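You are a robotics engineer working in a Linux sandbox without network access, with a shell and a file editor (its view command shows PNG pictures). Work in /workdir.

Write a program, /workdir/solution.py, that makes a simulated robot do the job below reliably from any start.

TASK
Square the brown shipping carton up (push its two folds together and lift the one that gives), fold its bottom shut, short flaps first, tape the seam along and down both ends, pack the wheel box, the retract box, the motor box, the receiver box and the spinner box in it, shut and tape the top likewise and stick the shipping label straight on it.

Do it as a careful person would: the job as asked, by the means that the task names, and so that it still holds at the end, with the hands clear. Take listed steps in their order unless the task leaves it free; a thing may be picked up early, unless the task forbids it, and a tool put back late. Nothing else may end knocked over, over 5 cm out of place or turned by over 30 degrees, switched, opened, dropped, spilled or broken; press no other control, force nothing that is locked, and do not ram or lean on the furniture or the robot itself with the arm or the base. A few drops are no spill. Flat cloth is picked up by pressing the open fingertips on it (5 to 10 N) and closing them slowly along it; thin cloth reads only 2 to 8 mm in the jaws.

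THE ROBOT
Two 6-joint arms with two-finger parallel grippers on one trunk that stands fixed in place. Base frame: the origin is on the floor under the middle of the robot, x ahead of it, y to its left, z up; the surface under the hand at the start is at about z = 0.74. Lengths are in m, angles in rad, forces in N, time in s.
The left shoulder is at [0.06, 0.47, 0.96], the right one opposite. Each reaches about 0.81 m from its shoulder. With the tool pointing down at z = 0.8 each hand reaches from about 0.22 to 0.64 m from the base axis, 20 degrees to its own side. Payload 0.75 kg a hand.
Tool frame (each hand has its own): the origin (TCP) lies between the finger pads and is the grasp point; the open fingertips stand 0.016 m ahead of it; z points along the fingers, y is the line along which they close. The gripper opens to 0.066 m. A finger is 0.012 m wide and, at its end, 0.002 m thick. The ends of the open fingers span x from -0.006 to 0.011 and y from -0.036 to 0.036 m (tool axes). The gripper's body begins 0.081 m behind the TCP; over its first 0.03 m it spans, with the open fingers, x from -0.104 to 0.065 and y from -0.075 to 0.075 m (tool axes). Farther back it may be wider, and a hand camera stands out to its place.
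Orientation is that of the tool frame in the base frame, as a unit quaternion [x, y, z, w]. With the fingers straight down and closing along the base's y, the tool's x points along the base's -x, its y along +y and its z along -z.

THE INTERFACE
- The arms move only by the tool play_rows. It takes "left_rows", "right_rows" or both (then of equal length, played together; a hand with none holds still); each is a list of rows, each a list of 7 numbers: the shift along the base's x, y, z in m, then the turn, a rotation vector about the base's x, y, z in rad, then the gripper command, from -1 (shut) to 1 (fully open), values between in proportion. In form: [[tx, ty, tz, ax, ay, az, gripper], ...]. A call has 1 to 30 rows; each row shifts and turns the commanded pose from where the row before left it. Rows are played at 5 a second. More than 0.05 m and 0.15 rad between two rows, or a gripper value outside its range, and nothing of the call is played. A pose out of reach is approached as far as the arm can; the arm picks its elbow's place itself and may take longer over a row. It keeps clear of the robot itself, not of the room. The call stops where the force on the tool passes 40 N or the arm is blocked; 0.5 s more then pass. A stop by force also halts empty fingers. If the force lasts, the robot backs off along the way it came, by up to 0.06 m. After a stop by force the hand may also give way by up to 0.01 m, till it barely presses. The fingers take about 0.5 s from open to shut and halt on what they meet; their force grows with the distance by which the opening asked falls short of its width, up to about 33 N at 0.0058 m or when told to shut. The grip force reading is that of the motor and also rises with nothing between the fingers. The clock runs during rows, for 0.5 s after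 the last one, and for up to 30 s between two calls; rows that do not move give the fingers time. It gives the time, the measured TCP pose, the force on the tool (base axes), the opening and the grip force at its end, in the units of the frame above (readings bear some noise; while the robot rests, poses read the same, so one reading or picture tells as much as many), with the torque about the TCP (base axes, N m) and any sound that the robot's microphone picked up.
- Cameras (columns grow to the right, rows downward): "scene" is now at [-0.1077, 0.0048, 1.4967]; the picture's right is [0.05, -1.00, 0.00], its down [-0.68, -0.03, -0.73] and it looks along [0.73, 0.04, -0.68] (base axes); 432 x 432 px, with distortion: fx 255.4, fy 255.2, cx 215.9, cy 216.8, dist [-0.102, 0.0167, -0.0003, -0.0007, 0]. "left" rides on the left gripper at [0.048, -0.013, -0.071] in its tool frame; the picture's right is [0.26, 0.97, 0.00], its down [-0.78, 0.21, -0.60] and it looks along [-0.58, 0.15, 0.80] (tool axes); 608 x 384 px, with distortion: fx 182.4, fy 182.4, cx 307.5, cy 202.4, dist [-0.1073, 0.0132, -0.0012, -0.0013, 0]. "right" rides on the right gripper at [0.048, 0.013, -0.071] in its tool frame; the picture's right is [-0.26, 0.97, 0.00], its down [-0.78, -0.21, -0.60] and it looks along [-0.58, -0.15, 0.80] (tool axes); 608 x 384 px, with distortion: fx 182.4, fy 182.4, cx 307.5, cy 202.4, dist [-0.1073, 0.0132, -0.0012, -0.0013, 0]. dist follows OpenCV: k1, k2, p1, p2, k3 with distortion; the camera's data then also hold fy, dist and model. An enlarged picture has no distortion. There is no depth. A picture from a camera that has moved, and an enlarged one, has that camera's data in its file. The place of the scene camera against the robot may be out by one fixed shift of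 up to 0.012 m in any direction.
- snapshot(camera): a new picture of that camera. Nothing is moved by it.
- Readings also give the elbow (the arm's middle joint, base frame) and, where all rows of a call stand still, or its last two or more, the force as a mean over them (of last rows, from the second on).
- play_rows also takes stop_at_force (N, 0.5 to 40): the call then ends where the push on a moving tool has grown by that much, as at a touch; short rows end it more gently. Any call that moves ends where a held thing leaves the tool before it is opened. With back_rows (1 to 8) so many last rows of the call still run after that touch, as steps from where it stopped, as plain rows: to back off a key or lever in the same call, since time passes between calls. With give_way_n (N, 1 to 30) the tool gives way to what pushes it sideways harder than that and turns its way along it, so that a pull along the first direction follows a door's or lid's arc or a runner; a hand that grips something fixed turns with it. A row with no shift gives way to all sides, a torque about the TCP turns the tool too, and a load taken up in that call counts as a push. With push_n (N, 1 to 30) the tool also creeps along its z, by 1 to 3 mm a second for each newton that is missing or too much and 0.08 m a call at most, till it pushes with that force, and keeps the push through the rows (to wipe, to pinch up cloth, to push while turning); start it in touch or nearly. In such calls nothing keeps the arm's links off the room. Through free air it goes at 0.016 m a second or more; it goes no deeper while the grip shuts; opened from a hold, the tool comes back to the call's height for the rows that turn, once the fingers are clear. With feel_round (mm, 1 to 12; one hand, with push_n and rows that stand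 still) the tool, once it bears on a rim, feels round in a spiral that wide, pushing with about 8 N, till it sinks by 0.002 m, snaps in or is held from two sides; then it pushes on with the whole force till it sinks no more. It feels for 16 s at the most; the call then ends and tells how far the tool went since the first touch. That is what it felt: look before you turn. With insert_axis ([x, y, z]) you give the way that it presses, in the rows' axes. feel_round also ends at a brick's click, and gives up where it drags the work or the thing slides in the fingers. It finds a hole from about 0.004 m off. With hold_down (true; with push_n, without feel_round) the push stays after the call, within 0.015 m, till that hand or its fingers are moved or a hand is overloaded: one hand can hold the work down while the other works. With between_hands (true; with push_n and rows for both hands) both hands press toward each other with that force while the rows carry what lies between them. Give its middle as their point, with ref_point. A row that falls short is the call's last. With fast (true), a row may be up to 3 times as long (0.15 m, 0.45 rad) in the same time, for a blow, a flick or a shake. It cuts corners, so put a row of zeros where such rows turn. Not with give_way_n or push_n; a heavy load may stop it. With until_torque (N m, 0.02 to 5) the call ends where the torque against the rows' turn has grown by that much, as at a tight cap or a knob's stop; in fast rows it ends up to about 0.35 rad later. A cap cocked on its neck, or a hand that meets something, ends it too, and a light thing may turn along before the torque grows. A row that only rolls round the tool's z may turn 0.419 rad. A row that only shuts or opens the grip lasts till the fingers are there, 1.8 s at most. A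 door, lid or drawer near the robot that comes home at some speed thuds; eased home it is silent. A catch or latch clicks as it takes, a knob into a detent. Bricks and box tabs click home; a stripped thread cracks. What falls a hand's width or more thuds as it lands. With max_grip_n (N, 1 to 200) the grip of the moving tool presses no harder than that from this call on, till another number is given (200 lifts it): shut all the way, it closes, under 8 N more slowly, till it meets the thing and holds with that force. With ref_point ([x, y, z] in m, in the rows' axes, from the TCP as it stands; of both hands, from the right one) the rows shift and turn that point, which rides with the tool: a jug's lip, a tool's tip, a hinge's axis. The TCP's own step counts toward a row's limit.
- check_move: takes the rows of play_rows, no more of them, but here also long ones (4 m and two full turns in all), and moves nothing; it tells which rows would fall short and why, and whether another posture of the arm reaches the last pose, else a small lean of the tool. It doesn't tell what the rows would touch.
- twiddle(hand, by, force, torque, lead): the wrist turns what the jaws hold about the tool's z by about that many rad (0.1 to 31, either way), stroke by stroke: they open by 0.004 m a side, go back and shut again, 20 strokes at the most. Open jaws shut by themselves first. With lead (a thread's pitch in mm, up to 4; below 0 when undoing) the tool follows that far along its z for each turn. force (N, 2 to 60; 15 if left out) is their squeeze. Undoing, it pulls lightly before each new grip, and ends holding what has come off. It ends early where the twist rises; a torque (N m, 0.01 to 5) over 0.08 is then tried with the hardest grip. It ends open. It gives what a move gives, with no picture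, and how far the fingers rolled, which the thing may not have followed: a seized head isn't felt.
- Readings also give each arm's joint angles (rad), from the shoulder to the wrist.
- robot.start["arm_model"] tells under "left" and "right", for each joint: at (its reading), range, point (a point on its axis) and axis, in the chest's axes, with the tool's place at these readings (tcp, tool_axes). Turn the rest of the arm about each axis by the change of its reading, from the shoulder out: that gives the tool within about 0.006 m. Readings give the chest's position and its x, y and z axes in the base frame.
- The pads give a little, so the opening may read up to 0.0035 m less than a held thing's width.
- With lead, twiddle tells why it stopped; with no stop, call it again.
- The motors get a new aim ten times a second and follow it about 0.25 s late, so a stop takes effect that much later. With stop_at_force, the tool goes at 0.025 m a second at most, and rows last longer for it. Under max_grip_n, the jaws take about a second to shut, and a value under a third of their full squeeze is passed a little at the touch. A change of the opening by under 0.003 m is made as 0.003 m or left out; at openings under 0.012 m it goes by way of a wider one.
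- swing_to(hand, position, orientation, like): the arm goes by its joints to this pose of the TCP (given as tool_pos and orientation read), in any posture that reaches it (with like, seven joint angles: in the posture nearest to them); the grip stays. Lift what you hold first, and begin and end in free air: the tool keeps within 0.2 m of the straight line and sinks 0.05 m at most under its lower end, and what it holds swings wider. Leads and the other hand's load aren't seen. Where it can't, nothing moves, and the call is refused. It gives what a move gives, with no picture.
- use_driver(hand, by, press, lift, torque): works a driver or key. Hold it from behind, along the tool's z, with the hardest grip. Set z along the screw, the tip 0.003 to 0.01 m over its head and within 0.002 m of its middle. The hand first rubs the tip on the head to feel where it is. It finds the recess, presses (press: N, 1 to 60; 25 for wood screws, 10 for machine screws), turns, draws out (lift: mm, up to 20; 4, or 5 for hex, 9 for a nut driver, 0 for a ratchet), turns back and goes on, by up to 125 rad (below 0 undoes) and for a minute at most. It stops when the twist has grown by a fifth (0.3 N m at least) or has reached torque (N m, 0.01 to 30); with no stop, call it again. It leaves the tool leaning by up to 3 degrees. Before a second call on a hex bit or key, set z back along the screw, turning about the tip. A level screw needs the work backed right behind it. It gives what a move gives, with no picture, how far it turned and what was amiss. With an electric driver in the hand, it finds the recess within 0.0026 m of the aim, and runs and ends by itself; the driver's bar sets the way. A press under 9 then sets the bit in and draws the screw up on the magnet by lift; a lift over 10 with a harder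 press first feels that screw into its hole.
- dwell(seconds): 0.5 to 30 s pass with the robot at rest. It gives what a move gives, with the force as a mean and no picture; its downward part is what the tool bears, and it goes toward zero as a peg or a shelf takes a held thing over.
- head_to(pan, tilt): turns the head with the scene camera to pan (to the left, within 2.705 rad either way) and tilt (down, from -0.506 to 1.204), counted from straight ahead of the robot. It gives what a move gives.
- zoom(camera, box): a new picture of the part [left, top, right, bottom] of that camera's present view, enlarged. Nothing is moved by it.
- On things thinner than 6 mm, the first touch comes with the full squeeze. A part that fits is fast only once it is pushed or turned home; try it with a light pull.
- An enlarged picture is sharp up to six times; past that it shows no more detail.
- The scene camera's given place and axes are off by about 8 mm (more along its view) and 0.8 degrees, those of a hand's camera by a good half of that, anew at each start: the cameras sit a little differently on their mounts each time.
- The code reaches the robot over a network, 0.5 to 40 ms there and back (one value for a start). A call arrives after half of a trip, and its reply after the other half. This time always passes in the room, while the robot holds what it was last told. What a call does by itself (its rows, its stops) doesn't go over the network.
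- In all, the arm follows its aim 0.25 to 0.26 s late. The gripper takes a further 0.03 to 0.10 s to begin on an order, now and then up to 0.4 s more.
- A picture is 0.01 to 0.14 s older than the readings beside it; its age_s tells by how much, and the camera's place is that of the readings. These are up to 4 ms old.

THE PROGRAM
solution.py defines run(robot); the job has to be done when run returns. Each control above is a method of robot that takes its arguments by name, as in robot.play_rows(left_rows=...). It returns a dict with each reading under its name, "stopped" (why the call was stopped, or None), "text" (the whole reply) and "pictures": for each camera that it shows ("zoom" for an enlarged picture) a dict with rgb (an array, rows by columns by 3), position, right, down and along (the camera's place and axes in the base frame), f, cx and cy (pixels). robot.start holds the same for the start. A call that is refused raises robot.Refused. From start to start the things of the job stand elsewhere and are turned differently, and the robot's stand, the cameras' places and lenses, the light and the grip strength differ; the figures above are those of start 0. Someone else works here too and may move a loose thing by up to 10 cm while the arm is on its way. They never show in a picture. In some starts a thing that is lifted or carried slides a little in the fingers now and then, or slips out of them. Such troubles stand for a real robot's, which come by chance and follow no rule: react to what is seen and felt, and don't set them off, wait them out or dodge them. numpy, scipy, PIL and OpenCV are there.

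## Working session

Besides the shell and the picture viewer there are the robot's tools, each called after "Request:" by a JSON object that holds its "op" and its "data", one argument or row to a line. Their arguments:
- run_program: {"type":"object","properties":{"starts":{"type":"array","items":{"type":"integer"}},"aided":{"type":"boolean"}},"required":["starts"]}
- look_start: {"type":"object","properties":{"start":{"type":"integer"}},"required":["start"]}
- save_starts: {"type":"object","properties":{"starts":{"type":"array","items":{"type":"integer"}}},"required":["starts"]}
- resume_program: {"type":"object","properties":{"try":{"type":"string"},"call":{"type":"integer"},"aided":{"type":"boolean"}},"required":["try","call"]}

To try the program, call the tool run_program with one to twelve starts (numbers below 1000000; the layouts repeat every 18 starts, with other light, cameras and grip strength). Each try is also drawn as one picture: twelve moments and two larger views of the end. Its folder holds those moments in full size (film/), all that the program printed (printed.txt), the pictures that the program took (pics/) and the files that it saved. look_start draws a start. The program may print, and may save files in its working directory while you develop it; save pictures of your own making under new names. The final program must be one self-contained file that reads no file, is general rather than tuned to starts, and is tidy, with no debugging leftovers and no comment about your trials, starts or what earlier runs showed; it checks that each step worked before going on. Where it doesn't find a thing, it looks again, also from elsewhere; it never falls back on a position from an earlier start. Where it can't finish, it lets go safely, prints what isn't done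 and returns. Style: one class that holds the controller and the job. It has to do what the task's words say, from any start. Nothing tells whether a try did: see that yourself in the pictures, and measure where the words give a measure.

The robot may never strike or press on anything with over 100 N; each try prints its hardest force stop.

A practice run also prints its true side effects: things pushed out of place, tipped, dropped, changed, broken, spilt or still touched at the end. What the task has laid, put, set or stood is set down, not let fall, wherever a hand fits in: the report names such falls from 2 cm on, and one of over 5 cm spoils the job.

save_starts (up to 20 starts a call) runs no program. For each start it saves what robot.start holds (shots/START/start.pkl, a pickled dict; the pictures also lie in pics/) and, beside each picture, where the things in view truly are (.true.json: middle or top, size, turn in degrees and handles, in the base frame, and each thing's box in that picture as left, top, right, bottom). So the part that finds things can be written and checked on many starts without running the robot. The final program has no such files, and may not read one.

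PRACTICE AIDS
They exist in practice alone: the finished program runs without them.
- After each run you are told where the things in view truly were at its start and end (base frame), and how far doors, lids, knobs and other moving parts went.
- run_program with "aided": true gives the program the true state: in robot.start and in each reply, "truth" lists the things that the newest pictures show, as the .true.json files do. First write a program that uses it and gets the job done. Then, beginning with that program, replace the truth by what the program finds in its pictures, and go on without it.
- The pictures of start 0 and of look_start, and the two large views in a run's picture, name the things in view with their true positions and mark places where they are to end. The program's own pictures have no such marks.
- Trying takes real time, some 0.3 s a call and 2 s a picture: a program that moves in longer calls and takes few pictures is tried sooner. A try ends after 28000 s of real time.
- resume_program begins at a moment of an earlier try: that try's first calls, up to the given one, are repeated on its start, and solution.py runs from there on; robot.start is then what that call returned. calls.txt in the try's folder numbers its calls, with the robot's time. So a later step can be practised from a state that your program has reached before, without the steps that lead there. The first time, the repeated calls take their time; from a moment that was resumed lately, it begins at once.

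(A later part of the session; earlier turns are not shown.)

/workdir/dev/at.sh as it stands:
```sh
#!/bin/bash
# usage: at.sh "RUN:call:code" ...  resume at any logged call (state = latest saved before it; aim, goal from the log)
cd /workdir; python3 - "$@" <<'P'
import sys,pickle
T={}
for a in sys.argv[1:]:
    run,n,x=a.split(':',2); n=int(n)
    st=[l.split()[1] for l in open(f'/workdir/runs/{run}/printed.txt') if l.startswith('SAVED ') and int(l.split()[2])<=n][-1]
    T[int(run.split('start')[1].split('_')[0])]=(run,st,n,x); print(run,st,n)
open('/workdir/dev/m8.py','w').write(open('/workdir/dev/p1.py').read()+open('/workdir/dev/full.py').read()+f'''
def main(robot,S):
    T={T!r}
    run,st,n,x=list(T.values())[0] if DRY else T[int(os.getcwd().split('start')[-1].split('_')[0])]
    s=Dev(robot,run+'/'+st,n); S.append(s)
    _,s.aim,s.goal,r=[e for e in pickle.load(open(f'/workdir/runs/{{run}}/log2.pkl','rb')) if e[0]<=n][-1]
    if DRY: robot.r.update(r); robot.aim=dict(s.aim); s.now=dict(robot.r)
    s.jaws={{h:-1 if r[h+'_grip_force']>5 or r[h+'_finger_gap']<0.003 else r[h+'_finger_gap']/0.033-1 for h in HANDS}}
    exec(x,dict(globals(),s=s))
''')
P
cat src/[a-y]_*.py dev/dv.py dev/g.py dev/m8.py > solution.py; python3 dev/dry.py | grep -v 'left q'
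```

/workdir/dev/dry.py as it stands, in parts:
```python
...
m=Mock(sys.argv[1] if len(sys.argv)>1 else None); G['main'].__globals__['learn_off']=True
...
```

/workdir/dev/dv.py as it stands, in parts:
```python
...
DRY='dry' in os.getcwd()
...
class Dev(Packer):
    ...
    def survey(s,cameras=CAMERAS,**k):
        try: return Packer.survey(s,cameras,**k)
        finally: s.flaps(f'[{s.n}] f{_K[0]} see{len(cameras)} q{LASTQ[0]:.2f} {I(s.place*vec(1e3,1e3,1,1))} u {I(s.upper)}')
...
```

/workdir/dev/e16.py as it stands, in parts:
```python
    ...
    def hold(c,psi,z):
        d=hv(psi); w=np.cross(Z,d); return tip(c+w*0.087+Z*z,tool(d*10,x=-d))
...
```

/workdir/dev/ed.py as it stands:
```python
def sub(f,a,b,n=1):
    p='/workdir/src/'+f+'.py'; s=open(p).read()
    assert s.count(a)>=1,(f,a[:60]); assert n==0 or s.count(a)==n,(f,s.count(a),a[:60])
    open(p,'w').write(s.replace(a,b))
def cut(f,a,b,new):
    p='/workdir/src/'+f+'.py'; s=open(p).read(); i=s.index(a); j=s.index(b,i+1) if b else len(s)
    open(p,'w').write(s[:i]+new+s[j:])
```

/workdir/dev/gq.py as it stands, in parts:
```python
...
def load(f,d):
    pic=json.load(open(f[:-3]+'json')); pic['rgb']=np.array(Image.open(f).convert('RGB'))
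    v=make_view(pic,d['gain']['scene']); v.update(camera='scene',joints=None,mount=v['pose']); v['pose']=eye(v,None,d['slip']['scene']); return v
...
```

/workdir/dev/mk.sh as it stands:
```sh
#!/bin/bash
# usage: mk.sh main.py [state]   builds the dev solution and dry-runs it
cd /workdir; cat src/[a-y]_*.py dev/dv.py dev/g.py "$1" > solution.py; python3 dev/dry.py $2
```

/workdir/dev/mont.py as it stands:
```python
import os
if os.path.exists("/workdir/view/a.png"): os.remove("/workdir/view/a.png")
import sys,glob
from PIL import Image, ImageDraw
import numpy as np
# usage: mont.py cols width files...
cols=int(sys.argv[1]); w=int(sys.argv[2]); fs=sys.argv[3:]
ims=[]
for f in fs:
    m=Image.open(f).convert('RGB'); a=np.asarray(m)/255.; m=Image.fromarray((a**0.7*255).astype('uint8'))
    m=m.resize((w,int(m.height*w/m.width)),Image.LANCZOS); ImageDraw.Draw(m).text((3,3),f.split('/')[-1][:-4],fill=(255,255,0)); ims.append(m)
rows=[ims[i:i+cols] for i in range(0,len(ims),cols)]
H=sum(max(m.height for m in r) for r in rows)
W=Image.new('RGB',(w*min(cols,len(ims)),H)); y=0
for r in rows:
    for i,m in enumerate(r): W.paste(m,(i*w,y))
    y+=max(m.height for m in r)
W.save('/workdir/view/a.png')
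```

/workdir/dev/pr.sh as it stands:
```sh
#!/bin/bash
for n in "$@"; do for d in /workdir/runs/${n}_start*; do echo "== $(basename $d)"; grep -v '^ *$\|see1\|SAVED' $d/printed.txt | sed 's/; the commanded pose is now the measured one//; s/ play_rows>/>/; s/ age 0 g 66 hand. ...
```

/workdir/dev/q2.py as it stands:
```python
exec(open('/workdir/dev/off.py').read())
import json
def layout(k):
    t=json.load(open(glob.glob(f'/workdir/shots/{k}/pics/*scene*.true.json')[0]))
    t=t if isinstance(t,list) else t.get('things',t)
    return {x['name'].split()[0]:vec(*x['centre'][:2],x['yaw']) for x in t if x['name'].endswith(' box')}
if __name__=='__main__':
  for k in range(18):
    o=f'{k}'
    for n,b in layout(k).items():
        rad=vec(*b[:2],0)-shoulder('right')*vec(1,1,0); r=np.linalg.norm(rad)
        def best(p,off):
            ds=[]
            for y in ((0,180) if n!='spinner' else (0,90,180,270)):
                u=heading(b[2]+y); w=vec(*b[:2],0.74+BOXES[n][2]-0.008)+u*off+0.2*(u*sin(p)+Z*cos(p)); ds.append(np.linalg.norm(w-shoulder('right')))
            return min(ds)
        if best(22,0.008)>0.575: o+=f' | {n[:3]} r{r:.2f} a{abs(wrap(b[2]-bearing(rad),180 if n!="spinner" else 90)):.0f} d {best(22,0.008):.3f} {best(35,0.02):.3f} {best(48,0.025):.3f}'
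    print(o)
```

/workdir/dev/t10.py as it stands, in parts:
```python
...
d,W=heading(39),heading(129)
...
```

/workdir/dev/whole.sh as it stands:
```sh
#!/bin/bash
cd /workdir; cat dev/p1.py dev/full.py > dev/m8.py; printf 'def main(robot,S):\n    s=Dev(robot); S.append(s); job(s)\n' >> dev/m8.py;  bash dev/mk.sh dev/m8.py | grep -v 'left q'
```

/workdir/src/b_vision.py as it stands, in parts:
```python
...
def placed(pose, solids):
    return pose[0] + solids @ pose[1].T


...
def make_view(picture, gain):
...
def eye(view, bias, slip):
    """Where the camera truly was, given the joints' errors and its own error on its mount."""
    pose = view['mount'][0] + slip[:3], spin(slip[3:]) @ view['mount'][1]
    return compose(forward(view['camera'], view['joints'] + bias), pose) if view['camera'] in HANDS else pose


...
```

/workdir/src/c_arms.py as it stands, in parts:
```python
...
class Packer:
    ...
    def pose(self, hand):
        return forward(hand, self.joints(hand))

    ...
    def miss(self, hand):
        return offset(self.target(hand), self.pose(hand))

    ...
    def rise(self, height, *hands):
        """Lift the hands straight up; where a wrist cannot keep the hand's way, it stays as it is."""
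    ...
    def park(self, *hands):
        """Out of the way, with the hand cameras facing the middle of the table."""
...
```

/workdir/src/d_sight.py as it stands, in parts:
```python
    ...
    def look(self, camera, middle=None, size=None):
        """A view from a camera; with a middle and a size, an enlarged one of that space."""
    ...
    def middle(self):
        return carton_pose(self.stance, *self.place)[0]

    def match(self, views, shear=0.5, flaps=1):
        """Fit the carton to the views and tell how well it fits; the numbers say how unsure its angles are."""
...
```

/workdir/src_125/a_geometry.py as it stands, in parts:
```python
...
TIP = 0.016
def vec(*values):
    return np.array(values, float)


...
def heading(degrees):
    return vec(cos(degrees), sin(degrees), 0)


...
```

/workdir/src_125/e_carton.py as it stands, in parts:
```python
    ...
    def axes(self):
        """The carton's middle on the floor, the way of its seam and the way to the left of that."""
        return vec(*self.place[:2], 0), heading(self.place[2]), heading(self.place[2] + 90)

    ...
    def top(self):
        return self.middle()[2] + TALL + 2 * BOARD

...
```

```bash
cd /workdir && cat src/e_carton.py | sed -n '1,60p;215,435p'; python3 dev/lg.py 125_start95 175 184 | cut -c1-150
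```

```text
    # The carton

    def axes(self):
        """The carton's middle on the floor, the way of its seam and the way to the left of that."""
        return vec(*self.place[:2], 0), heading(self.place[2]), heading(self.place[2] + 90)

    def near(self, x, y, seam, within):
        return np.linalg.norm((self.place[:3] - vec(x, y, seam)) * vec(1, 1, 0.002)) < within

    def insist(self, action, done, failure):
        for _ in range(3):
            if done():
                return
            action()
        if not done():
            raise RuntimeError(failure)

    def hover(self, poses):
        """Bring the hands to the poses that the function gives, anew if the carton has been moved meanwhile."""
        for _ in range(4):
            self.travel(**poses())
            if self.survey(['scene']) < 0.012:
                return
        raise RuntimeError('the carton does not stay in its place')

    def slide_flat(self, goal):
        """Press two fingertips on the flat carton and slide it, the tips trailing."""
        def spots(place):
            return {h: vec(*place[:2], TABLE + 0.01) + heading(place[2]) * 0.13 * SIDE[h] for h in HANDS}

        def ways():
            return {h: unit(spots(goal)[h] - spots(self.place)[h]) for h in HANDS}

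        def tips(place, rise):
            return {h: tip_at(p + Z * rise, leaning(ways()[h] * vec(15, 8, 0), x=-X)) for h, p in spots(place).items()}

        self.jaws.update(left=-1, right=-1)
        self.hover(lambda: tips(self.place, 0.055 + 2 * WIDE * sin(self.place[3])))
        self.glide(0.015, **tips(self.place, 0.008))
        self.settle(*HANDS)
        self.glide(0.01, {h: -Z * 5 for h in HANDS}, **tips(self.place, 0))
        self.glide(0.008, {h: ways()[h] * 5 - Z * 5 for h in HANDS}, **tips(goal, 0))
        self.rise(0.86, *HANDS)
        self.place[:3] = goal
        self.survey(['scene'], shear=10 if self.place[3] > 5 else 0)

    def pop_open(self, height):
        """Push the two folds together at their creases, lift the right one and lead it up till the walls stand square.

        The fingers first sweep the place beside the folds clear and feel for the table there.
        """
        def tips(shear, share=0.0, gap=0.0, rise=0.0):
            c, d, W = self.axes()
            fold = c + d * (LONG + WIDE - 0.11 * share) + W * (0.02 - 0.015 * share) + Z * rise
            other = fold - d * 2 * (LONG + WIDE * cos(shear)) + Z * (height + 2 * WIDE * (sin(shear) - sin(2)))
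            lean, upright = np.interp(shear, [60, 88], [20, 42]), not 0 <= gap <= 0.004
            level = table['left'] + np.interp(shear, [45, 58], [0.003, 0.005])
            return {'left': tip_at(fold + d * (0.003 + gap) + Z * level, leaning(d * (lean - 10 * upright), x=W), 0.003),
                    'right': tip_at(other - d * (0.003 + gap) + Z * table['right'], leaning(-d * (25 - 13 * upright), x=W), 0.003)}
        self.settle(*HANDS, within=0.003)
        self.glide(0.02, **pads(0, 0.014))
        self.glide(0.01, **in_step([pads(angle) for angle in range(5, 76, 10)]))
        self.glide(**in_step([pads(55), pads(35, 0.012), pads(30, 0.04, 0.11)]))
        self.upper[1::2] = 35
        self.park(*HANDS)
        self.survey(shear=10, flaps=6)

    def short_flap_tips(self, angle, gap=0.004, radius=0.06):
        lean = np.interp(angle, [130, 150, 170], [20, 0, -15])
        radius = radius if angle <= 130 else 0.045
        outs = {h: self.axes()[1] * SIDE[h] for h in HANDS}
        return {h: tip_at(self.on_flap(2 - SIDE[h], angle, radius, gap), leaning(out * lean, x=-out), 0.008)
                for h, out in outs.items()}

    def fold_short_flaps(self):
        """Bend both short flaps far into the carton, so that they spring back no farther than to level."""
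        tips = self.short_flap_tips
        self.jaws.update(left=-1, right=-1)
        self.hover(lambda: tips(20, 0.045, 0.08))
        self.glide(0.02, **tips(25, 0.02))
        self.settle(*HANDS, within=0.003)
        self.glide(**in_step([tips(angle) for angle in range(30, 131, 10)]))
        self.glide(0.008, **in_step([tips(angle) for angle in (140, 150, 160, 170, 170)]))
        if max(np.linalg.norm(self.miss(h)[:3]) for h in HANDS) > 0.025:
            raise RuntimeError('the short flaps do not fold in')
        self.glide(0.02, **in_step([tips(150), tips(125)]))
        self.rise(self.middle()[2] + 0.17, *HANDS)
        self.upper[1::2] = 95
        self.park(*HANDS)
        self.survey(flaps=3)

    def carry(self, goal):
        """Move the open carton by its left long flap."""
        def grasp(place, rise):
            d, W, out = heading(place[2]), heading(place[2] + 90), -self.upper[2]
            spot = vec(*place[:2], top + rise) + W * (WIDE + BOARD / 2 + (FLAP - 0.015) * sin(out))
            return tip_at(spot, leaning(d * 12, x=d))

        top = self.middle()[2] + TALL + BOARD + FLAP
        self.jaws['left'] = 0.2
        self.hover(lambda: {'left': grasp(self.place, 0.03)})
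        self.settle('left', within=0.003)
        self.glide(left=grasp(self.place, -0.03))
        self.grip(left=-1)
        self.glide(left=[grasp(self.place[:3] + (goal - self.place[:3]) * t, 0.012) for t in (0, 0.33, 0.66, 1)])
        self.place[:3] = goal
        self.glide(0.012, left=grasp(self.place, -0.028))
        self.grip(left=0.2)
        self.rise(top + 0.05, 'left')
        self.park('left')
        self.survey(flaps=3)

    def long_flap_tips(self, angle, gap=0.004, radius=0.057):
        """On the packed carton they are abreast of the finger that holds the far short flap, lest the carton turn about it."""
        c, d, W = self.axes()
        left, right = (self.on_flap(index, angle, radius, gap) + d * 0.03 * bool(self.packed) for index in (2, 0))
        return {'left': tip_at(left, leaning(W * (33 if self.stance == 'upright' else 38), x=-d), 0.003),
                'right': tip_at(right, leaning(-W * 30 - d * (24 if self.packed else 18), y=d), 0.003)}

    def flare_long_flaps(self):
        """Bend the long flaps outward to make room for the hand."""
        def tips(angle, gap=-0.005, radius=0.068):
            return self.long_flap_tips(angle, gap, radius)

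        self.jaws.update(left=-1, right=-1)
        self.hover(lambda: tips(-25, -0.03, 0.13))
        self.glide(**tips(0, -0.022, 0.1))
        self.settle(*HANDS, within=0.003)
        self.glide(0.015, **in_step([tips(0, -0.018)] + [tips(-angle) for angle in range(0, 51, 10)]))
        self.glide(**in_step([tips(-25, -0.02), tips(-25, -0.03, 0.13)]))
        self.upper[::2] = -15
        self.park(*HANDS)
        self.survey(flaps=8)

    def flare(self):
        """The outermost angle at which a long flap may stand."""
        return min(self.upper[::2].min(), -15 if self.packed else 0)

    def fold_long_flaps(self, *hands):
        def tips(angle, *where):
            return {h: self.long_flap_tips(angle, *where)[h] for h in hands}

        start = self.flare()
        self.glide(**tips(start, 0.014))
        self.settle(*hands)
        self.creep(0.005, **in_step([tips(angle) for angle in np.linspace(start, 20, 4)]))
        self.creep(0.01, **in_step([tips(angle) for angle in range(30, 81, 10)]))
        self.relax(*hands)
        self.glide(0.01, dict.fromkeys(hands, -Z * (14 if self.packed else 9)), **in_step([tips(90), tips(95), tips(95)]))

    def leave_long_flaps(self):
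        self.relax(*HANDS)
        way_out = [self.long_flap_tips(angle, 0.015) for angle in range(90, 29, -10)] + [self.long_flap_tips(20, 0.04, 0.12)]
        self.glide(**in_step(way_out))
        self.upper[:] = 48, 90, 48, 90
        self.park(*HANDS)
        self.tell_apart(*FLAP_STATES[-3:])
        if self.upper.min() < 30:
            raise RuntimeError('a flap does not stay folded')

    def crease_long_flaps(self):
        """Fold both at once, so that the pushes cancel; one that is creased already is pressed down first to hold the carton."""
        creased = [h for h in HANDS if self.upper[1 + SIDE[h]] > 30]
        self.jaws.update(left=-1, right=-1)
        self.hover(lambda: self.long_flap_tips(self.flare(), 0.035, 0.115))
        for hands in filter(None, (creased, [h for h in HANDS if h not in creased])):
            self.fold_long_flaps(*hands)
        self.leave_long_flaps()

    def fold_top(self):
        """The boxes leave the far short flap no room to be bent in, so it is held down till a long flap lies on it."""
        def far(angle, gap=0.004, radius=0.06):
            c, d, W = self.axes()
            return tip_at(self.on_flap(1, angle, radius, gap) + W * 0.035, leaning(d * 20 + W * 8, x=-W), 0.003)

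        def tips(angle, *where):
            return {'left': far(min(angle, 93), *where), 'right': self.short_flap_tips(angle, *where)['right']}

        self.bring_to_tape_place()
        if self.upper[::2].max() > 30:
            return self.crease_long_flaps()
        self.jaws.update(left=-1, right=-1)
        self.hover(lambda: tips(0, 0.025, 0.11))
        self.glide(0.02, **tips(0, 0.02))
        self.settle(*HANDS, within=0.003)
        self.glide(**in_step([tips(angle) for angle in range(0, 101, 10)]))
        self.glide(0.01, {'left': -Z * 14}, left=[far(93)] * 2)
        self.glide(0.008, right=[tips(angle)['right'] for angle in (110, 120, 130, 140)])
        self.glide(0.008, {'right': -self.axes()[1] * 5}, right=[tips(angle)['right'] for angle in (150, 160, 170, 170)])
        if np.linalg.norm(self.miss('right')[:3]) > 0.05:
            raise RuntimeError('the near short flap does not fold in')
        self.glide(0.02, right=[tips(angle)['right'] for angle in (150, 125)])
        for hand in ('right', 'left'):
            outside = self.long_flap_tips(self.flare(), 0.03, 0.115)[hand]
            self.rise(self.top() + 0.14, hand)
            self.travel(**{hand: shifted(outside, Z * 0.04)})
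            self.glide(**{hand: outside})
            self.fold_long_flaps(hand)
        self.leave_long_flaps()

    def seam_hold(self, rise, lean=36, askew=52):
        c, d, W = self.axes()
        way = heading(self.place[2] - 180 + askew)
        return tip_at(c + d * 0.033 + Z * (self.top() + rise), leaning(way * lean, x=way), 0.011)

    def top(self):
        return self.middle()[2] + TALL + 2 * BOARD

    def hold_long_flaps(self):
        """Push the creased long flaps shut, one finger of the right hand on each, leaning so far that the tips slide."""
        self.jaws['right'] = 1
        for _ in range(3):
            self.hover(lambda: {'right': self.seam_hold(0.08, 42, 10)})
            self.settle('right')
            self.glide(0.01, right=self.seam_hold(0.04, 42, 10))
            self.glide(0.01, {'right': -Z * 7}, right=self.seam_hold(0.02, 42, 10))
            self.glide(0.01, {'right': -Z * 14}, right=[self.seam_hold(0, 42, 10)] * 2 + [self.seam_hold(0)] * 2)
            if self.miss('right')[2] < 0.008:
                self.upper[:] = 90
                self.survey(['scene'], flaps=3)
                return
            self.rise(self.top() + 0.08, 'right')
            self.park('right')
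            self.survey(flaps=10)
        raise RuntimeError('the long flaps do not shut')

    def corner_tips(self, place, z, roll, lean, gap=0.0):
        """Poses with two opposite corners of the carton each between the pads of a hand, rolled about that diagonal."""
        axes = turn(Z, place[2] + DIAGONAL) @ turn(X, roll) @ turn(Z, 45 - DIAGONAL)
        out, across, up = axes.T
        corner = axes @ turn(Z, -45) @ vec(LONG + BOARD, WIDE + BOARD, 0) + out * (gap - 0.017)
        return {h: tip_at(vec(*place[:2], z) + corner * side,
                          frame(-out * side * cos(lean) - up * sin(lean), y=across * side), 0.003) for h, side in SIDE.items()}

    def slide_by_corners(self, goal):
        def tips(gap=0.0, rise=0.0):
            return self.corner_tips(self.place, self.top() - 0.03 + rise, 0, 52, gap)

        self.jaws.update(left=0.2, right=0.2)
        self.hover(lambda: tips(0.035, 0.11))
        self.glide(**tips(0.022))
        self.settle(*HANDS, within=0.004, tries=1)
        for place in (self.place[:3], goal):
            self.place[:3] = place
            self.glide(0.008, {h: -heading(place[2] + DIAGONAL) * 4 * SIDE[h] for h in HANDS}, **in_step([tips(), tips()]))
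        self.glide(0.02, **in_step([tips(0.025), tips(0.035, 0.13)]))
        self.park(*HANDS)
        self.survey(flaps=5)

    def roll_over(self):
        """Hold the carton by two opposite corners and roll it about that diagonal."""
        def squeeze(place, *stages, force=13, shift=0.03):
            push = {h: -heading(place[2] + DIAGONAL) * force * SIDE[h] for h in HANDS}
            self.glide(shift, push, **in_step([tips(place, *stage) for stage in stages]))
            return self.span() > 0.24

        tips = self.corner_tips
        self.jaws.update(left=0.2, right=0.2)
        self.hover(lambda: {h: shifted(pose, Z * 0.11) for h, pose in tips(self.place, 0.86, 0, 45, 0.035).items()})
        self.glide(**tips(self.place, 0.86, 0, 45, 0.022))
        squeeze(self.place, (0.86, 0, 45), force=2, shift=0.01)
        squeeze(self.place, (0.86, 0, 45), (0.86, 0, 45))
        self.grip(4, most=8, left=-1, right=-1)
        self.expected = [(self.stance, np.r_[TURN_PLACE, self.place[3]], self.upper, self.lower),
                         ('upright', np.r_[TURN_PLACE + Z * 2 * DIAGONAL, 180 - self.place[3]], self.lower, self.upper)]
        squeeze(self.place, (0.9, 0, 45), shift=0.015)
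        for z, *turned in ([(0.97, 0, lean) for lean in (45, 30, 15)] + [(0.97, -roll, 0) for roll in range(0, 181, 30)]
                           + [(z, -180, lean) for z, lean in ((0.93, -12), (0.89, -25), (0.86, -38), (0.835, -38), (0.808, -38))]):
            if not squeeze(TURN_PLACE, (z, *turned), shift=0.03 if z > 0.81 else 0.006):
                break
        self.jaws.update(left=1, right=1)
        self.relax(*HANDS)
        way_out = (z + 0.007, 0), (z + 0.007, 0), (z + 0.03, 0.04), (1.0, 0.04)
        self.glide(**in_step([tips(TURN_PLACE, level, *turned, gap) for level, gap in way_out]))
        self.grip(1, left=1, right=1)
        self.park(*HANDS)
        self.tell_apart()

    def turn_over(self):
        self.insist(self.roll_over, lambda: self.stance == 'upright', 'the carton is not turned over')
175 | l 328,381,1048 e -2,1,4 r -1,2,0 F 4,-2,1 g66 | r 400,90,1003 e -4,4,-15 r -1,1,1 F -5,-10,-2 g66
177 | l 328,381,1048 e -2,1,4 r -1,2,0 F 5,-2,2 g66 | r 408,87,1009 e 3,0,-9 r -0,0,0 F 1,1,-3 g66
178 | l 328,381,1048 e -2,1,4 r -1,2,0 F 4,-1,1 g66 | r 407,88,1016 e 3,1,-1 r -0,-0,-0 F 6,14,2 g66
179 | l 328,381,1048 e -2,1,4 r -0,2,0 F 4,-2,1 g66 | r 405,87,1019 e 1,0,2 r 0,-0,-0 F 5,9,-2 g66
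180 | l 328,381,1048 e -2,1,4 r -1,2,0 F 4,-1,0 g66 | r 408,84,985 e 2,-3,7 r 0,-0,-0 F 2,2,4 g66
181 | l 327,381,1048 e -3,1,4 r -0,2,0 F 3,-1,0 g66 | r 407,78,954 e 1,-8,-4 r -1,1,-1 F 1,-1,8 g66
182 | l 327,381,1048 e -3,1,4 r -0,2,0 F 4,-1,1 g66 | r 401,78,932 e 1,-12,-5 r -2,1,1 F -4,-6,13 g65
184 | l 329,381,1048 e -1,1,4 r -0,2,-0 F 2,0,2 g66 | r 402,78,932 e 2,-12,-5 r -2,1,1 F -3,-6,15 g65
```

```bash
cd /workdir && python3 dev/mont.py 3 500 runs/125_start95/fit028.jpg runs/125_start95/fit029.jpg runs/125_start95/fit050.jpg; grep -h -B1 'SAVED ..hold' runs/125_start*/printed.txt runs/117_start*/printed.txt runs/108_start*/printed.txt| grep see1 | awk '{printf "%s ",$4}'
```

```text
q0.81 q1.00 q0.63 q0.99 q0.78 q1.00 q0.63 q0.99 q0.61 q0.99 q0.58 q0.61 q0.98 q0.61 q1.00 q0.63 q0.98 q0.62 q0.99 q0.66 q1.00 q0.99 q0.92 q0.81 q0.98 q0.99 q0.99 q0.98 q0.72 q0.97 q0.62 q1.00 q0.67 q0.97 q0.98 q0.62 q0.98 q0.79 q0.83 q0.99 q0.99 q0.66 q0.81 q0.98 q0.93 q0.63 q0.98 q0.60 q0.98 q0.57 q0.98 q0.63 q0.99 q0.90 q0.90 q0.90 q0.89 q0.68 q0.63 q0.99 q0.63 q0.95 q0.66 q0.80 q0.55 q0.97 q0.59 q0.97 q0.85 q1.00 q0.94 q0.86 q0.99 q0.65 q0.91 q0.92 q0.91 q0.92 q0.63 
```

View /workdir/view/a.png

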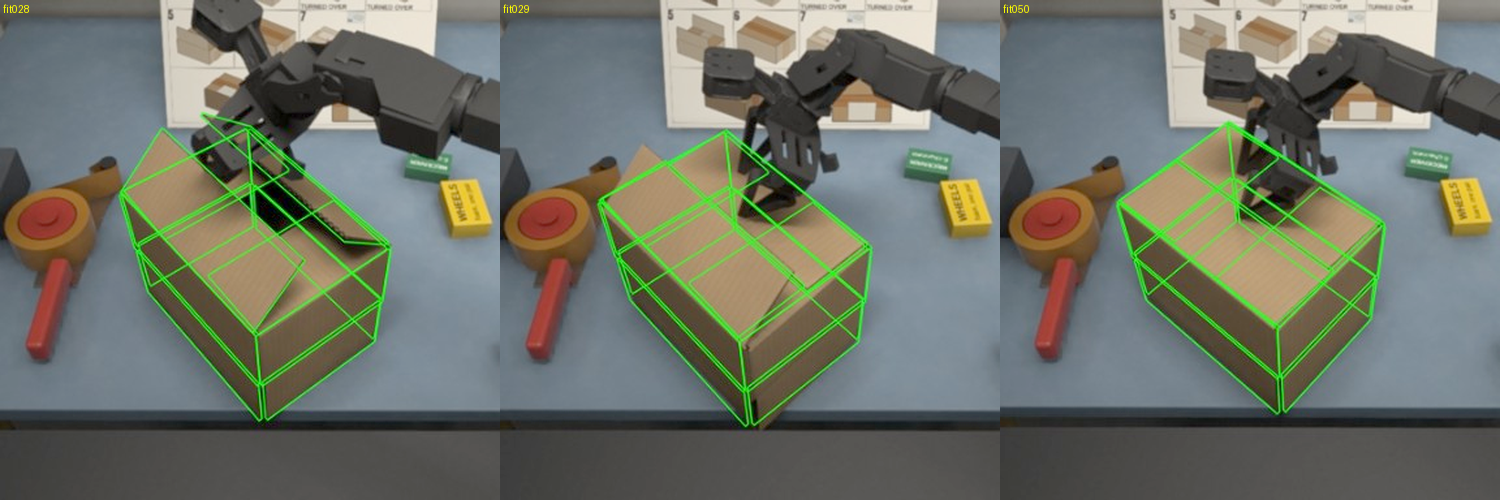

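```bash
cd /workdir && grep -B1 'SAVED ..hold' runs/125_start*/printed.txt runs/117_start*/printed.txt | grep see1 | awk '{q=substr($5,2)+0; if(q<0.86) print}' | sed 's/runs\///; s/\/printed.txt- *//; s/see1//; s/[lr][bt]f=[0-9-]* //g' | cut -c1-150; python3 dev/mont.py 4 400 $(grep -B1 'SAVED ..hold' runs/125_start*/printed.txt | grep see1 | awk '{q=substr($5,2)+0; if(q<0.7){split($1,a,"/"); printf "runs/%s/fit%03d.jpg\n",a[2],substr($3,2)}}' | head -8)
```

```text
125_start84[195] f32  q0.81 380,63,44,89 u 90,90,92,90: kbf=90 fbf=89 lw=92 true 372,66,876 yaw 44
125_start85[196] f31  q0.63 358,63,39,90 u 91,91,91,90: kbf=90 fbf=89 lw=92 true 354,62,876 yaw 39
125_start86[196] f31  q0.78 382,64,44,90 u 90,90,92,90: kbf=90 fbf=89 lw=92 true 374,62,876 yaw 43
125_start87[184] f29  q0.63 373,62,40,90 u 91,91,91,90: kbf=90 fbf=89 lw=92 true 369,66,876 yaw 41
125_start88[195] f31  q0.61 367,66,40,90 u 91,90,92,90: kbf=90 fbf=89 lw=92 true 358,67,876 yaw 41
125_start89[194] f31  q0.58 381,66,41,90 u 91,90,92,90: kbf=90 fbf=88 lw=92 true 372,66,876 yaw 40
125_start90[195] f31  q0.61 369,64,40,89 u 90,90,93,90: kbf=90 fbf=89 lw=92 true 366,65,876 yaw 40
125_start91[195] f30  q0.61 358,64,39,89 u 91,91,92,90: kbf=90 fbf=89 lw=92 true 354,66,876 yaw 40
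125_start92[192] f31  q0.63 370,68,43,91 u 91,91,92,90: kbf=90 fbf=88 lw=92 true 366,68,876 yaw 43
125_start93[191] f31  q0.62 370,64,40,90 u 91,91,92,90: kbf=90 fbf=89 lw=92 true 363,67,876 yaw 41
125_start95[183] f29  q0.66 369,79,43,88 u 91,90,89,90: kbf=90 ktf=-3 fbf=48 lw=92 true 364,77,876 yaw 44
117_start72[188] f31  q0.81 367,63,40,90 u 90,90,93,90: kbf=90 fbf=90 lw=92 true 365,63,876 yaw 40
117_start73[187] f32  q0.72 361,69,41,88 u 90,90,92,90: kbf=90 fbf=89 lw=92 true 356,68,876 yaw 42
117_start75[190] f31  q0.62 371,68,42,90 u 91,91,91,90: kbf=90 ktf=-2 fbf=88 lw=92 true 362,69,876 yaw 42
117_start76[188] f31  q0.67 373,64,43,90 u 91,91,91,90: kbf=90 fbf=89 lw=92 true 365,66,876 yaw 43
117_start77[177] f29  q0.62 374,66,43,90 u 91,90,92,90: kbf=90 fbf=89 lw=92 true 374,65,876 yaw 42
117_start78[187] f31  q0.79 369,62,44,90 u 91,90,92,90: kbf=90 fbf=89 lw=92 true 365,59,876 yaw 44
117_start78[264] f42  q0.83 377,72,47,93 u 93,91,90,90: kbf=90 ktf=-2 fbf=90 lw=92 true 374,69,876 yaw 47
117_start80[188] f31  q0.66 376,64,41,90 u 91,90,91,90: kbf=90 fbf=89 lw=92 true 370,64,876 yaw 41
117_start80[270] f42  q0.81 382,73,44,93 u 92,90,91,90: kbf=89 ktf=-3 fbf=88 lw=92 true 376,75,876 yaw 44
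117_start81[192] f31  q0.63 375,66,41,90 u 91,91,91,90: kbf=90 fbf=89 lw=92 true 369,66,876 yaw 41
117_start82[186] f31  q0.60 379,54,43,90 u 91,91,91,90: kbf=90 fbf=90 lw=92 true 376,57,876 yaw 43
117_start83[203] f33  q0.57 369,65,40,90 u 91,91,91,90: kbf=90 fbf=89 lw=92 true 364,62,876 yaw 41
```

View /workdir/view/a.png

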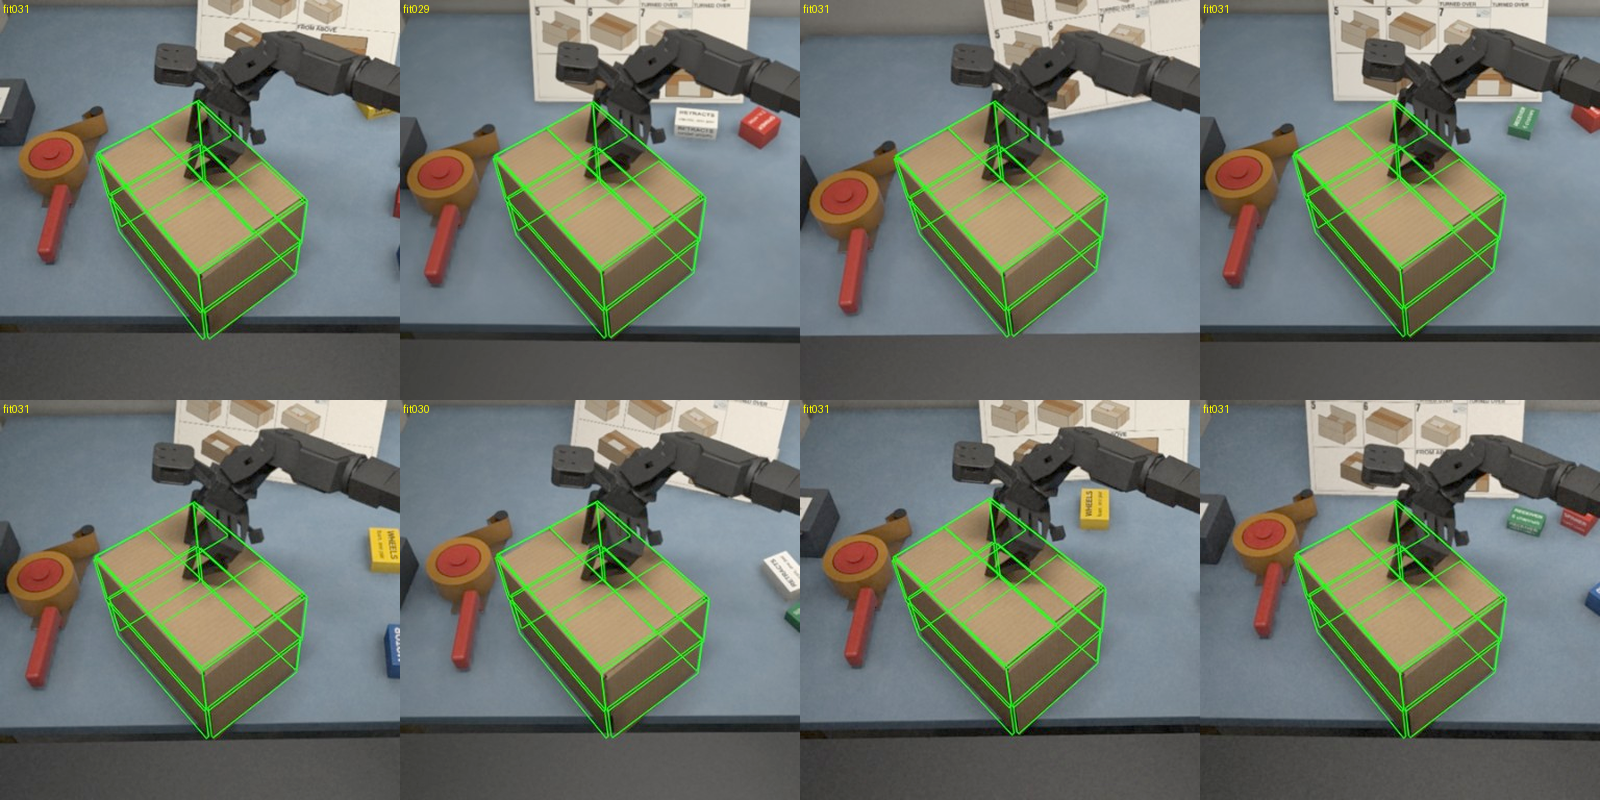

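```bash
cd /workdir && cat > dev/hq.py <<'E'
"""offline test of the look after the hold"""
import glob,json,pickle,sys,os,re,time
from PIL import Image
exec(''.join(open(f).read() for f in sorted(glob.glob('/workdir/src/[a-y]_*.py'))))
class S(Packer):
    def __init__(s): pass
for st in sorted(sum((glob.glob(f'/workdir/runs/{r}_start*/*hold.state') for r in sys.argv[1:]),[])):
    run=os.path.dirname(st); d=pickle.load(open(st,'rb')); s=S(); s.__dict__.update(d)
    txt=open(run+'/printed.txt').read().splitlines(); i=[k for k,l in enumerate(txt) if l.startswith('SAVED '+os.path.basename(st)[:6])][0]
    see=[l for l in txt[:i] if 'see1' in l][-2:]; prev=[float(v) for v in re.search(r'q\S+ (\S+)',see[0])[1].split(',')]; tr=re.search(r'(true|in) (\d+),(\d+),\d+ yaw (\S+)',see[1])
    cands=[f for f in glob.glob(run+'/pics/*_zoom.json') if abs(int(os.path.basename(f)[:3])-d['n'])<8 and json.load(open(f))['position'][2]>1.4]
    if not cands: continue
    best=None
    for f in cands:
        pic=json.load(open(f)); pic['rgb']=np.array(Image.open(f[:-4]+'png').convert('RGB'))
        v=make_view(pic,d['gain']['scene']); v.update(camera='scene',joints=None,mount=v['pose']); v['pose']=eye(v,None,d['slip']['scene'])
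        s.upper=np.full(4,90.); s.place=d['place'].copy(); q=s.match([v],shear=3,flaps=3)[2]
        if not best or q>best[0]: best=q,v
    v=best[1]; o=''
    for up in ([90,90,90,90],[48,90,90,90],[90,90,48,90]):
        s.place=vec(*prev)*vec(1e-3,1e-3,1,1); s.upper=vec(*up); p,u,q=s.match([v],shear=3,flaps=3); o+=f' q{q:.2f}'
        if up[0]==up[2]:
            tip=placed(s.pose('right'),vec(0.011,0,TIP)); e=(p[:2]*1e3-vec(int(tr[2]),int(tr[3]))) if tr else vec(99,99)
            o+=f' shear {p[3]:.0f} err {e[0]:.0f},{e[1]:.0f} across {(tip-vec(*p[:2],0))@heading(p[2]+90)*1e3:.0f} |'
    print(os.path.basename(run)[:12],os.path.basename(st)[:2],o,flush=True)
E
python3 dev/hq.py 125 117
```

```text
117_start76 23  q0.99 shear 89 err 5,-3 across -6 | q0.96 q0.73
125_start95 10  q0.80 shear 89 err -17,22 across -34 | q0.74 q0.85
```

```bash
cd /workdir && python3 - <<'E'
exec(open('dev/ed.py').read())
sub('e_carton',"""            if self.miss('right')[2] < 0.008:
                self.upper[:] = 90
                self.survey(['scene'], flaps=3)
                return
            self.rise(self.top() + 0.08, 'right')
            self.park('right')
            self.survey(flaps=10)
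        raise RuntimeError('the long flaps do not shut')
""","""            if self.miss('right')[2] < 0.008 and self.both_held():
                self.upper = np.full(4, 90.0)
                self.survey(['scene'], shear=3, flaps=3)
                return
            self.rise(self.top() + 0.08, 'right')
            self.park('right')
            self.survey(shear=3, flaps=10)
        raise RuntimeError('the long flaps do not shut')

    def both_held(self):
        \"\"\"Whether neither long flap is seen to have slipped off its finger.\"\"\"
        views, before, qualities = [self.look(c, self.middle(), 0.55) for c in ('scene', 'left')], self.upper, []
        for self.upper in np.array([[48, 90, 90, 90], [90, 90, 48, 90], [90, 90, 90, 90]], float):
            qualities.append(self.match(views, shear=3, flaps=3)[2])
        self.upper = before
        return qualities[-1] > max(qualities) - 0.03
""")
E
cat >> dev/p1.py <<'E'
def _bh(s):
    Q=[]; m=s.match
    def mm(*a,**k): r=m(*a,**k); Q.append(round(float(r[2]),2)); return r
    s.match=mm; r=Packer.both_held(s); del s.match
    tip=placed(s.pose('right'),vec(0.011,0,TIP)); print('   both_held',r,Q,f'across {(tip-s.axes()[0])@s.axes()[2]*1e3:.0f}'); return r or DRY
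Dev.both_held=_bh
E
bash dev/at.sh "125_start95:174:s.hold_long_flaps(); s.flaps(snap=True)"; sed -n '/class Dev/,/def __init__/p' dev/dv.py | head -3; cat dev/dry.py | grep -n 'match\|survey' | cut -c1-160
```

```text
125_start95 08crease 174
dry ok 9
class Dev(Packer):
    def __init__(s,robot,state=None,n=0):
```

Request:
{"op": "resume_program", "data": {
  "try": "125_start95",
  "call": 174,
  "aided": true
}}

```text
start 95: the program ran to its end; ended at 224 s after 12 calls; force stops 0; side effects: spares carton back bottom is still touched; spares carton front bottom is still touched; picture: runs/132_start95/film.png
truly, at the start (base frame, m): wheel box middle [0.549, -0.226, 0.755], turned 5.0 degrees; brown shipping carton inside top [0.39, 0.105, 0.828], turned -90.0 degrees; retract box middle [0.455, -0.412, 0.756], turned -5.0 degrees; motor box middle [0.296, -0.28, 0.76], turned 18.0 degrees; receiver box middle [0.636, -0.187, 0.752], turned 76.0 degrees; spinner box middle [0.356, -0.363, 0.761], turned -173.0 degrees; shipping label middle [0.52, 0.465, 0.815], turned -90.0 degrees; brown shipping carton back bottom flap middle [0.341, -0.065, 0.752], turned to 0.0 degrees (shut 90.0, open 0.0); brown shipping carton left bottom flap middle [0.345, 0.14, 0.749], turned to 0.0 degrees (shut 90.0, open 0.0); brown shipping carton front bottom flap middle [0.341, 0.105, 0.742], turned to 0.0 degrees (shut 90.0, open 0.0); brown shipping carton back wall middle [0.435, -0.065, 0.752], turned to 178.0 degrees (shut 90.0, open 0.0); brown shipping carton left wall middle [0.435, 0.14, 0.749], turned to 2.0 degrees (shut 90.0, open 0.0); brown shipping carton back top flap middle [0.529, -0.065, 0.752], turned to 0.0 degrees (shut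 90.0, open 0.0); brown shipping carton left top flap middle [0.525, 0.14, 0.749], turned to 0.0 degrees (shut 90.0, open 0.0); brown shipping carton front top flap middle [0.529, 0.105, 0.742], turned to 0.0 degrees (shut 90.0, open 0.0); red tape gun middle [0.454, 0.33, 0.769], turned 0.0 degrees
truly, at the end (base frame, m): brown shipping carton middle [0.317, 0.124, 0.876], turned -136.0 degrees; wheel box middle [0.547, -0.228, 0.755], turned 5.0 degrees; brown shipping carton inside top [0.378, 0.061, 0.921], turned -136.0 degrees; retract box middle [0.455, -0.412, 0.756], turned -5.0 degrees; motor box middle [0.296, -0.28, 0.76], turned 18.0 degrees; receiver box middle [0.636, -0.187, 0.752], turned 76.0 degrees; spinner box middle [0.356, -0.363, 0.761], turned -173.0 degrees; shipping label middle [0.52, 0.465, 0.815], turned -90.0 degrees; brown shipping carton back bottom flap middle [0.413, 0.034, 0.927], turned to 90.3 degrees (shut 90.0, open 0.0); brown shipping carton front bottom flap middle [0.347, 0.093, 0.928], turned to 88.6 degrees (shut 90.0, open 0.0); brown shipping carton left bottom flap middle [0.438, 0.117, 0.922], turned to 91.6 degrees (shut 90.0, open 0.0); brown shipping carton right bottom flap middle [0.322, 0.01, 0.922], turned to 91.1 degrees (shut 90.0, open 0.0); brown shipping carton back wall middle [0.443, 0.003, 0.876], turned to 87.9 degrees (shut 90.0, open 0.0); brown shipping carton left wall middle [0.468, 0.148, 0.876], turned to 92.1 degrees (shut 90.0, open 0.0); brown shipping carton right wall middle [0.292, -0.021, 0.876], turned to 92.1 degrees (shut 90.0, open 0.0); brown shipping carton back top flap middle [0.443, 0.003, 0.783], turned to -0.6 degrees (shut 90.0, open 0.0)
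truly, parts that move: brown shipping carton back bottom flap turns from 90 (shut) to 0 (open) degrees: 0 at the start, -17.1 to 90.3 on the way, 90.3 at the end; brown shipping carton left bottom flap turns from 90 (shut) to 0 (open) degrees: 0 at the start, 0 to 172 on the way, 91.6 at the end; brown shipping carton front bottom flap turns from 90 (shut) to 0 (open) degrees: 0 at the start, -3.5 to 90.3 on the way, 88.6 at the end; brown shipping carton back wall turns from 90 (shut) to 0 (open) degrees: 178 at the start, 80.7 to 178 on the way, 87.9 at the end; brown shipping carton left wall turns from 90 (shut) to 0 (open) degrees: 2 at the start, 2 to 99.3 on the way, 92.1 at the end; brown shipping carton back top flap turns from 90 (shut) to 0 (open) degrees: 0 at the start, -3 to 3.5 on the way, -0.6 at the end; brown shipping carton left top flap turns from 90 (shut) to 0 (open) degrees: 0 at the start, -0.3 to 0 on the way, -0.3 at the end; brown shipping carton front top flap turns from 90 (shut) to 0 (open) degrees: 0 at the start, -0.3 to 2.9 on the way, 1.8 at the end
```

```bash
cd /workdir && bash dev/pr.sh 132; grep see1 runs/132_start95/printed.txt | cut -c1-150
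```

```text
== 132_start95
   both_held True [0.78, 0.78, 0.89] across -5
    true 380,64,876 yaw 44
   [176] f1 see1 q0.90 376,59,41,88 u 49,90,48,90: kbf=47 fbf=46 lbf=92 lw=88 rbf=91 true 375,58,876 yaw 41
   [185] f5 see1 q0.99 381,63,44,93 u 93,91,90,90: kbf=90 fbf=89 lbf=92 lw=92 rbf=91 true 380,64,876 yaw 44
```

```bash
cd /workdir && python3 - <<'E'
import glob,re,collections
import numpy as np
D=collections.defaultdict(list)
for f in sorted(glob.glob('runs/125_start*/printed.txt')+glob.glob('runs/117_start*/printed.txt')):
    cur=[]; top=False
    for l in open(f):
        if m:=re.search(r'see(\d) q(\S+) (-?\d+),(-?\d+),(-?\d+),(-?\d+)',l):
            t=re.search(r'(true|in) (\d+),(-?\d+),\d+ yaw (\S+)',l); lw=re.search(r'lw=(\d+)',l)
            cur.append((m[1],float(m[2]),np.hypot(int(m[3])-int(t[2]),int(m[4])-int(t[3])) if t and (t[1]=='true' or int(m[6])>60) else np.nan,int(m[6])-int(lw[1]) if lw else np.nan,f[5:16]))
        if l.startswith('SAVED'):
            nm=re.sub(r'\d','',l.split()[1]); 
            for i,c in enumerate(cur): D[(top,nm,c[0],'last' if i==len(cur)-1 else 'first' if i==0 else 'mid')].append(c[1:])
            cur=[]; top|=nm=='roll'
for k,v in D.items():
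    q=np.array([x[0] for x in v]); e=np.array([x[1] for x in v]); sh=np.array([x[2] for x in v])
    if q.min()<0.72 or np.nanmax(np.r_[e,0])>6: print(k,len(v),f'q min {q.min():.2f} 10% {np.percentile(q,10):.2f} med {np.median(q):.2f} err max {np.nanmax(np.r_[e,0]):.0f} shear err {np.nanmin(np.r_[sh,0]):.0f}..{np.nanmax(np.r_[sh,0]):.0f}',v[q.argmin()][3])
E
```

```text
(False, 'calibrate', '1', 'first') 23 q min 0.57 10% 0.60 med 0.85 err max 31 shear err 0..0 117_start75
(False, 'calibrate', '1', 'last') 23 q min 0.58 10% 0.62 med 0.85 err max 0 shear err 0..0 117_start75
(False, 'pop', '3', 'last') 23 q min 0.58 10% 0.91 med 0.95 err max 6 shear err 0..6 117_start74
(False, 'stand', '1', 'first') 22 q min 0.96 10% 0.98 med 0.99 err max 8 shear err -1..1 125_start84
(False, 'stand', '3', 'last') 22 q min 0.55 10% 0.81 med 0.90 err max 16 shear err -1..1 117_start79
(False, 'twist', '1', 'first') 21 q min 0.85 10% 0.85 med 0.89 err max 9 shear err -1..0 117_start72
(False, 'twist', '3', 'last') 21 q min 0.71 10% 0.77 med 0.88 err max 8 shear err -1..1 117_start75
(False, 'start', '1', 'first') 21 q min 0.89 10% 0.90 med 0.94 err max 10 shear err 0..1 125_start87
(False, 'start', '3', 'last') 21 q min 0.71 10% 0.80 med 0.89 err max 7 shear err -1..1 125_start89
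(False, 'fold', '1', 'first') 21 q min 0.86 10% 0.89 med 0.93 err max 10 shear err -1..0 125_start89
(False, 'fold', '3', 'last') 21 q min 0.80 10% 0.84 med 0.90 err max 7 shear err -1..1 125_start95
(False, 'carry', '1', 'first') 22 q min 0.90 10% 0.92 med 0.95 err max 8 shear err 0..1 125_start89
(False, 'crease', '1', 'first') 21 q min 0.88 10% 0.89 med 0.93 err max 8 shear err 0..1 117_start83
(False, 'hold', '1', 'first') 24 q min 0.88 10% 0.92 med 0.96 err max 8 shear err -1..1 117_start73
(False, 'hold', '1', 'last') 25 q min 0.57 10% 0.60 med 0.63 err max 9 shear err -4..1 117_start83
(False, 'tape', '3', 'last') 23 q min 0.82 10% 0.82 med 0.89 err max 11 shear err -2..0 117_start73
(False, 'roll', '1', 'first') 20 q min 0.88 10% 0.93 med 0.95 err max 8 shear err 0..1 125_start84
(True, 'carry', '3', 'last') 20 q min 0.75 10% 0.83 med 0.91 err max 9 shear err -4..0 117_start73
(True, 'flare', '1', 'first') 20 q min 0.91 10% 0.93 med 0.97 err max 6 shear err -4..0 125_start84
(True, 'flare', '3', 'last') 20 q min 0.76 10% 0.81 med 0.89 err max 8 shear err -4..0 125_start91
(True, 'fold', '3', 'last') 19 q min 0.76 10% 0.80 med 0.86 err max 8 shear err -5..0 117_start73
(True, 'hold', '1', 'first') 24 q min 0.92 10% 0.95 med 0.98 err max 8 shear err -4..0 117_start80
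(True, 'hold', '1', 'last') 26 q min 0.92 10% 0.97 med 0.98 err max 13 shear err -4..0 125_start95
(True, 'tape', '3', 'last') 24 q min 0.75 10% 0.78 med 0.83 err max 7 shear err -4..0 125_start95
(True, 'stick', '3', 'mid') 19 q min 0.73 10% 0.79 med 0.86 err max 8 shear err -4..0 117_start83
(True, 'stick', '3', 'last') 19 q min 0.76 10% 0.78 med 0.84 err max 8 shear err -4..0 125_start88
(True, 'stow', '3', 'first') 1 q min 0.84 10% 0.84 med 0.84 err max 6 shear err -2..0 117_start76
(True, 'crease', '3', 'mid') 2 q min 0.76 10% 0.76 med 0.77 err max 6 shear err -3..0 117_start76
```

```bash
cd /workdir && bash dev/whole.sh
```

```text
dry ok 591
```

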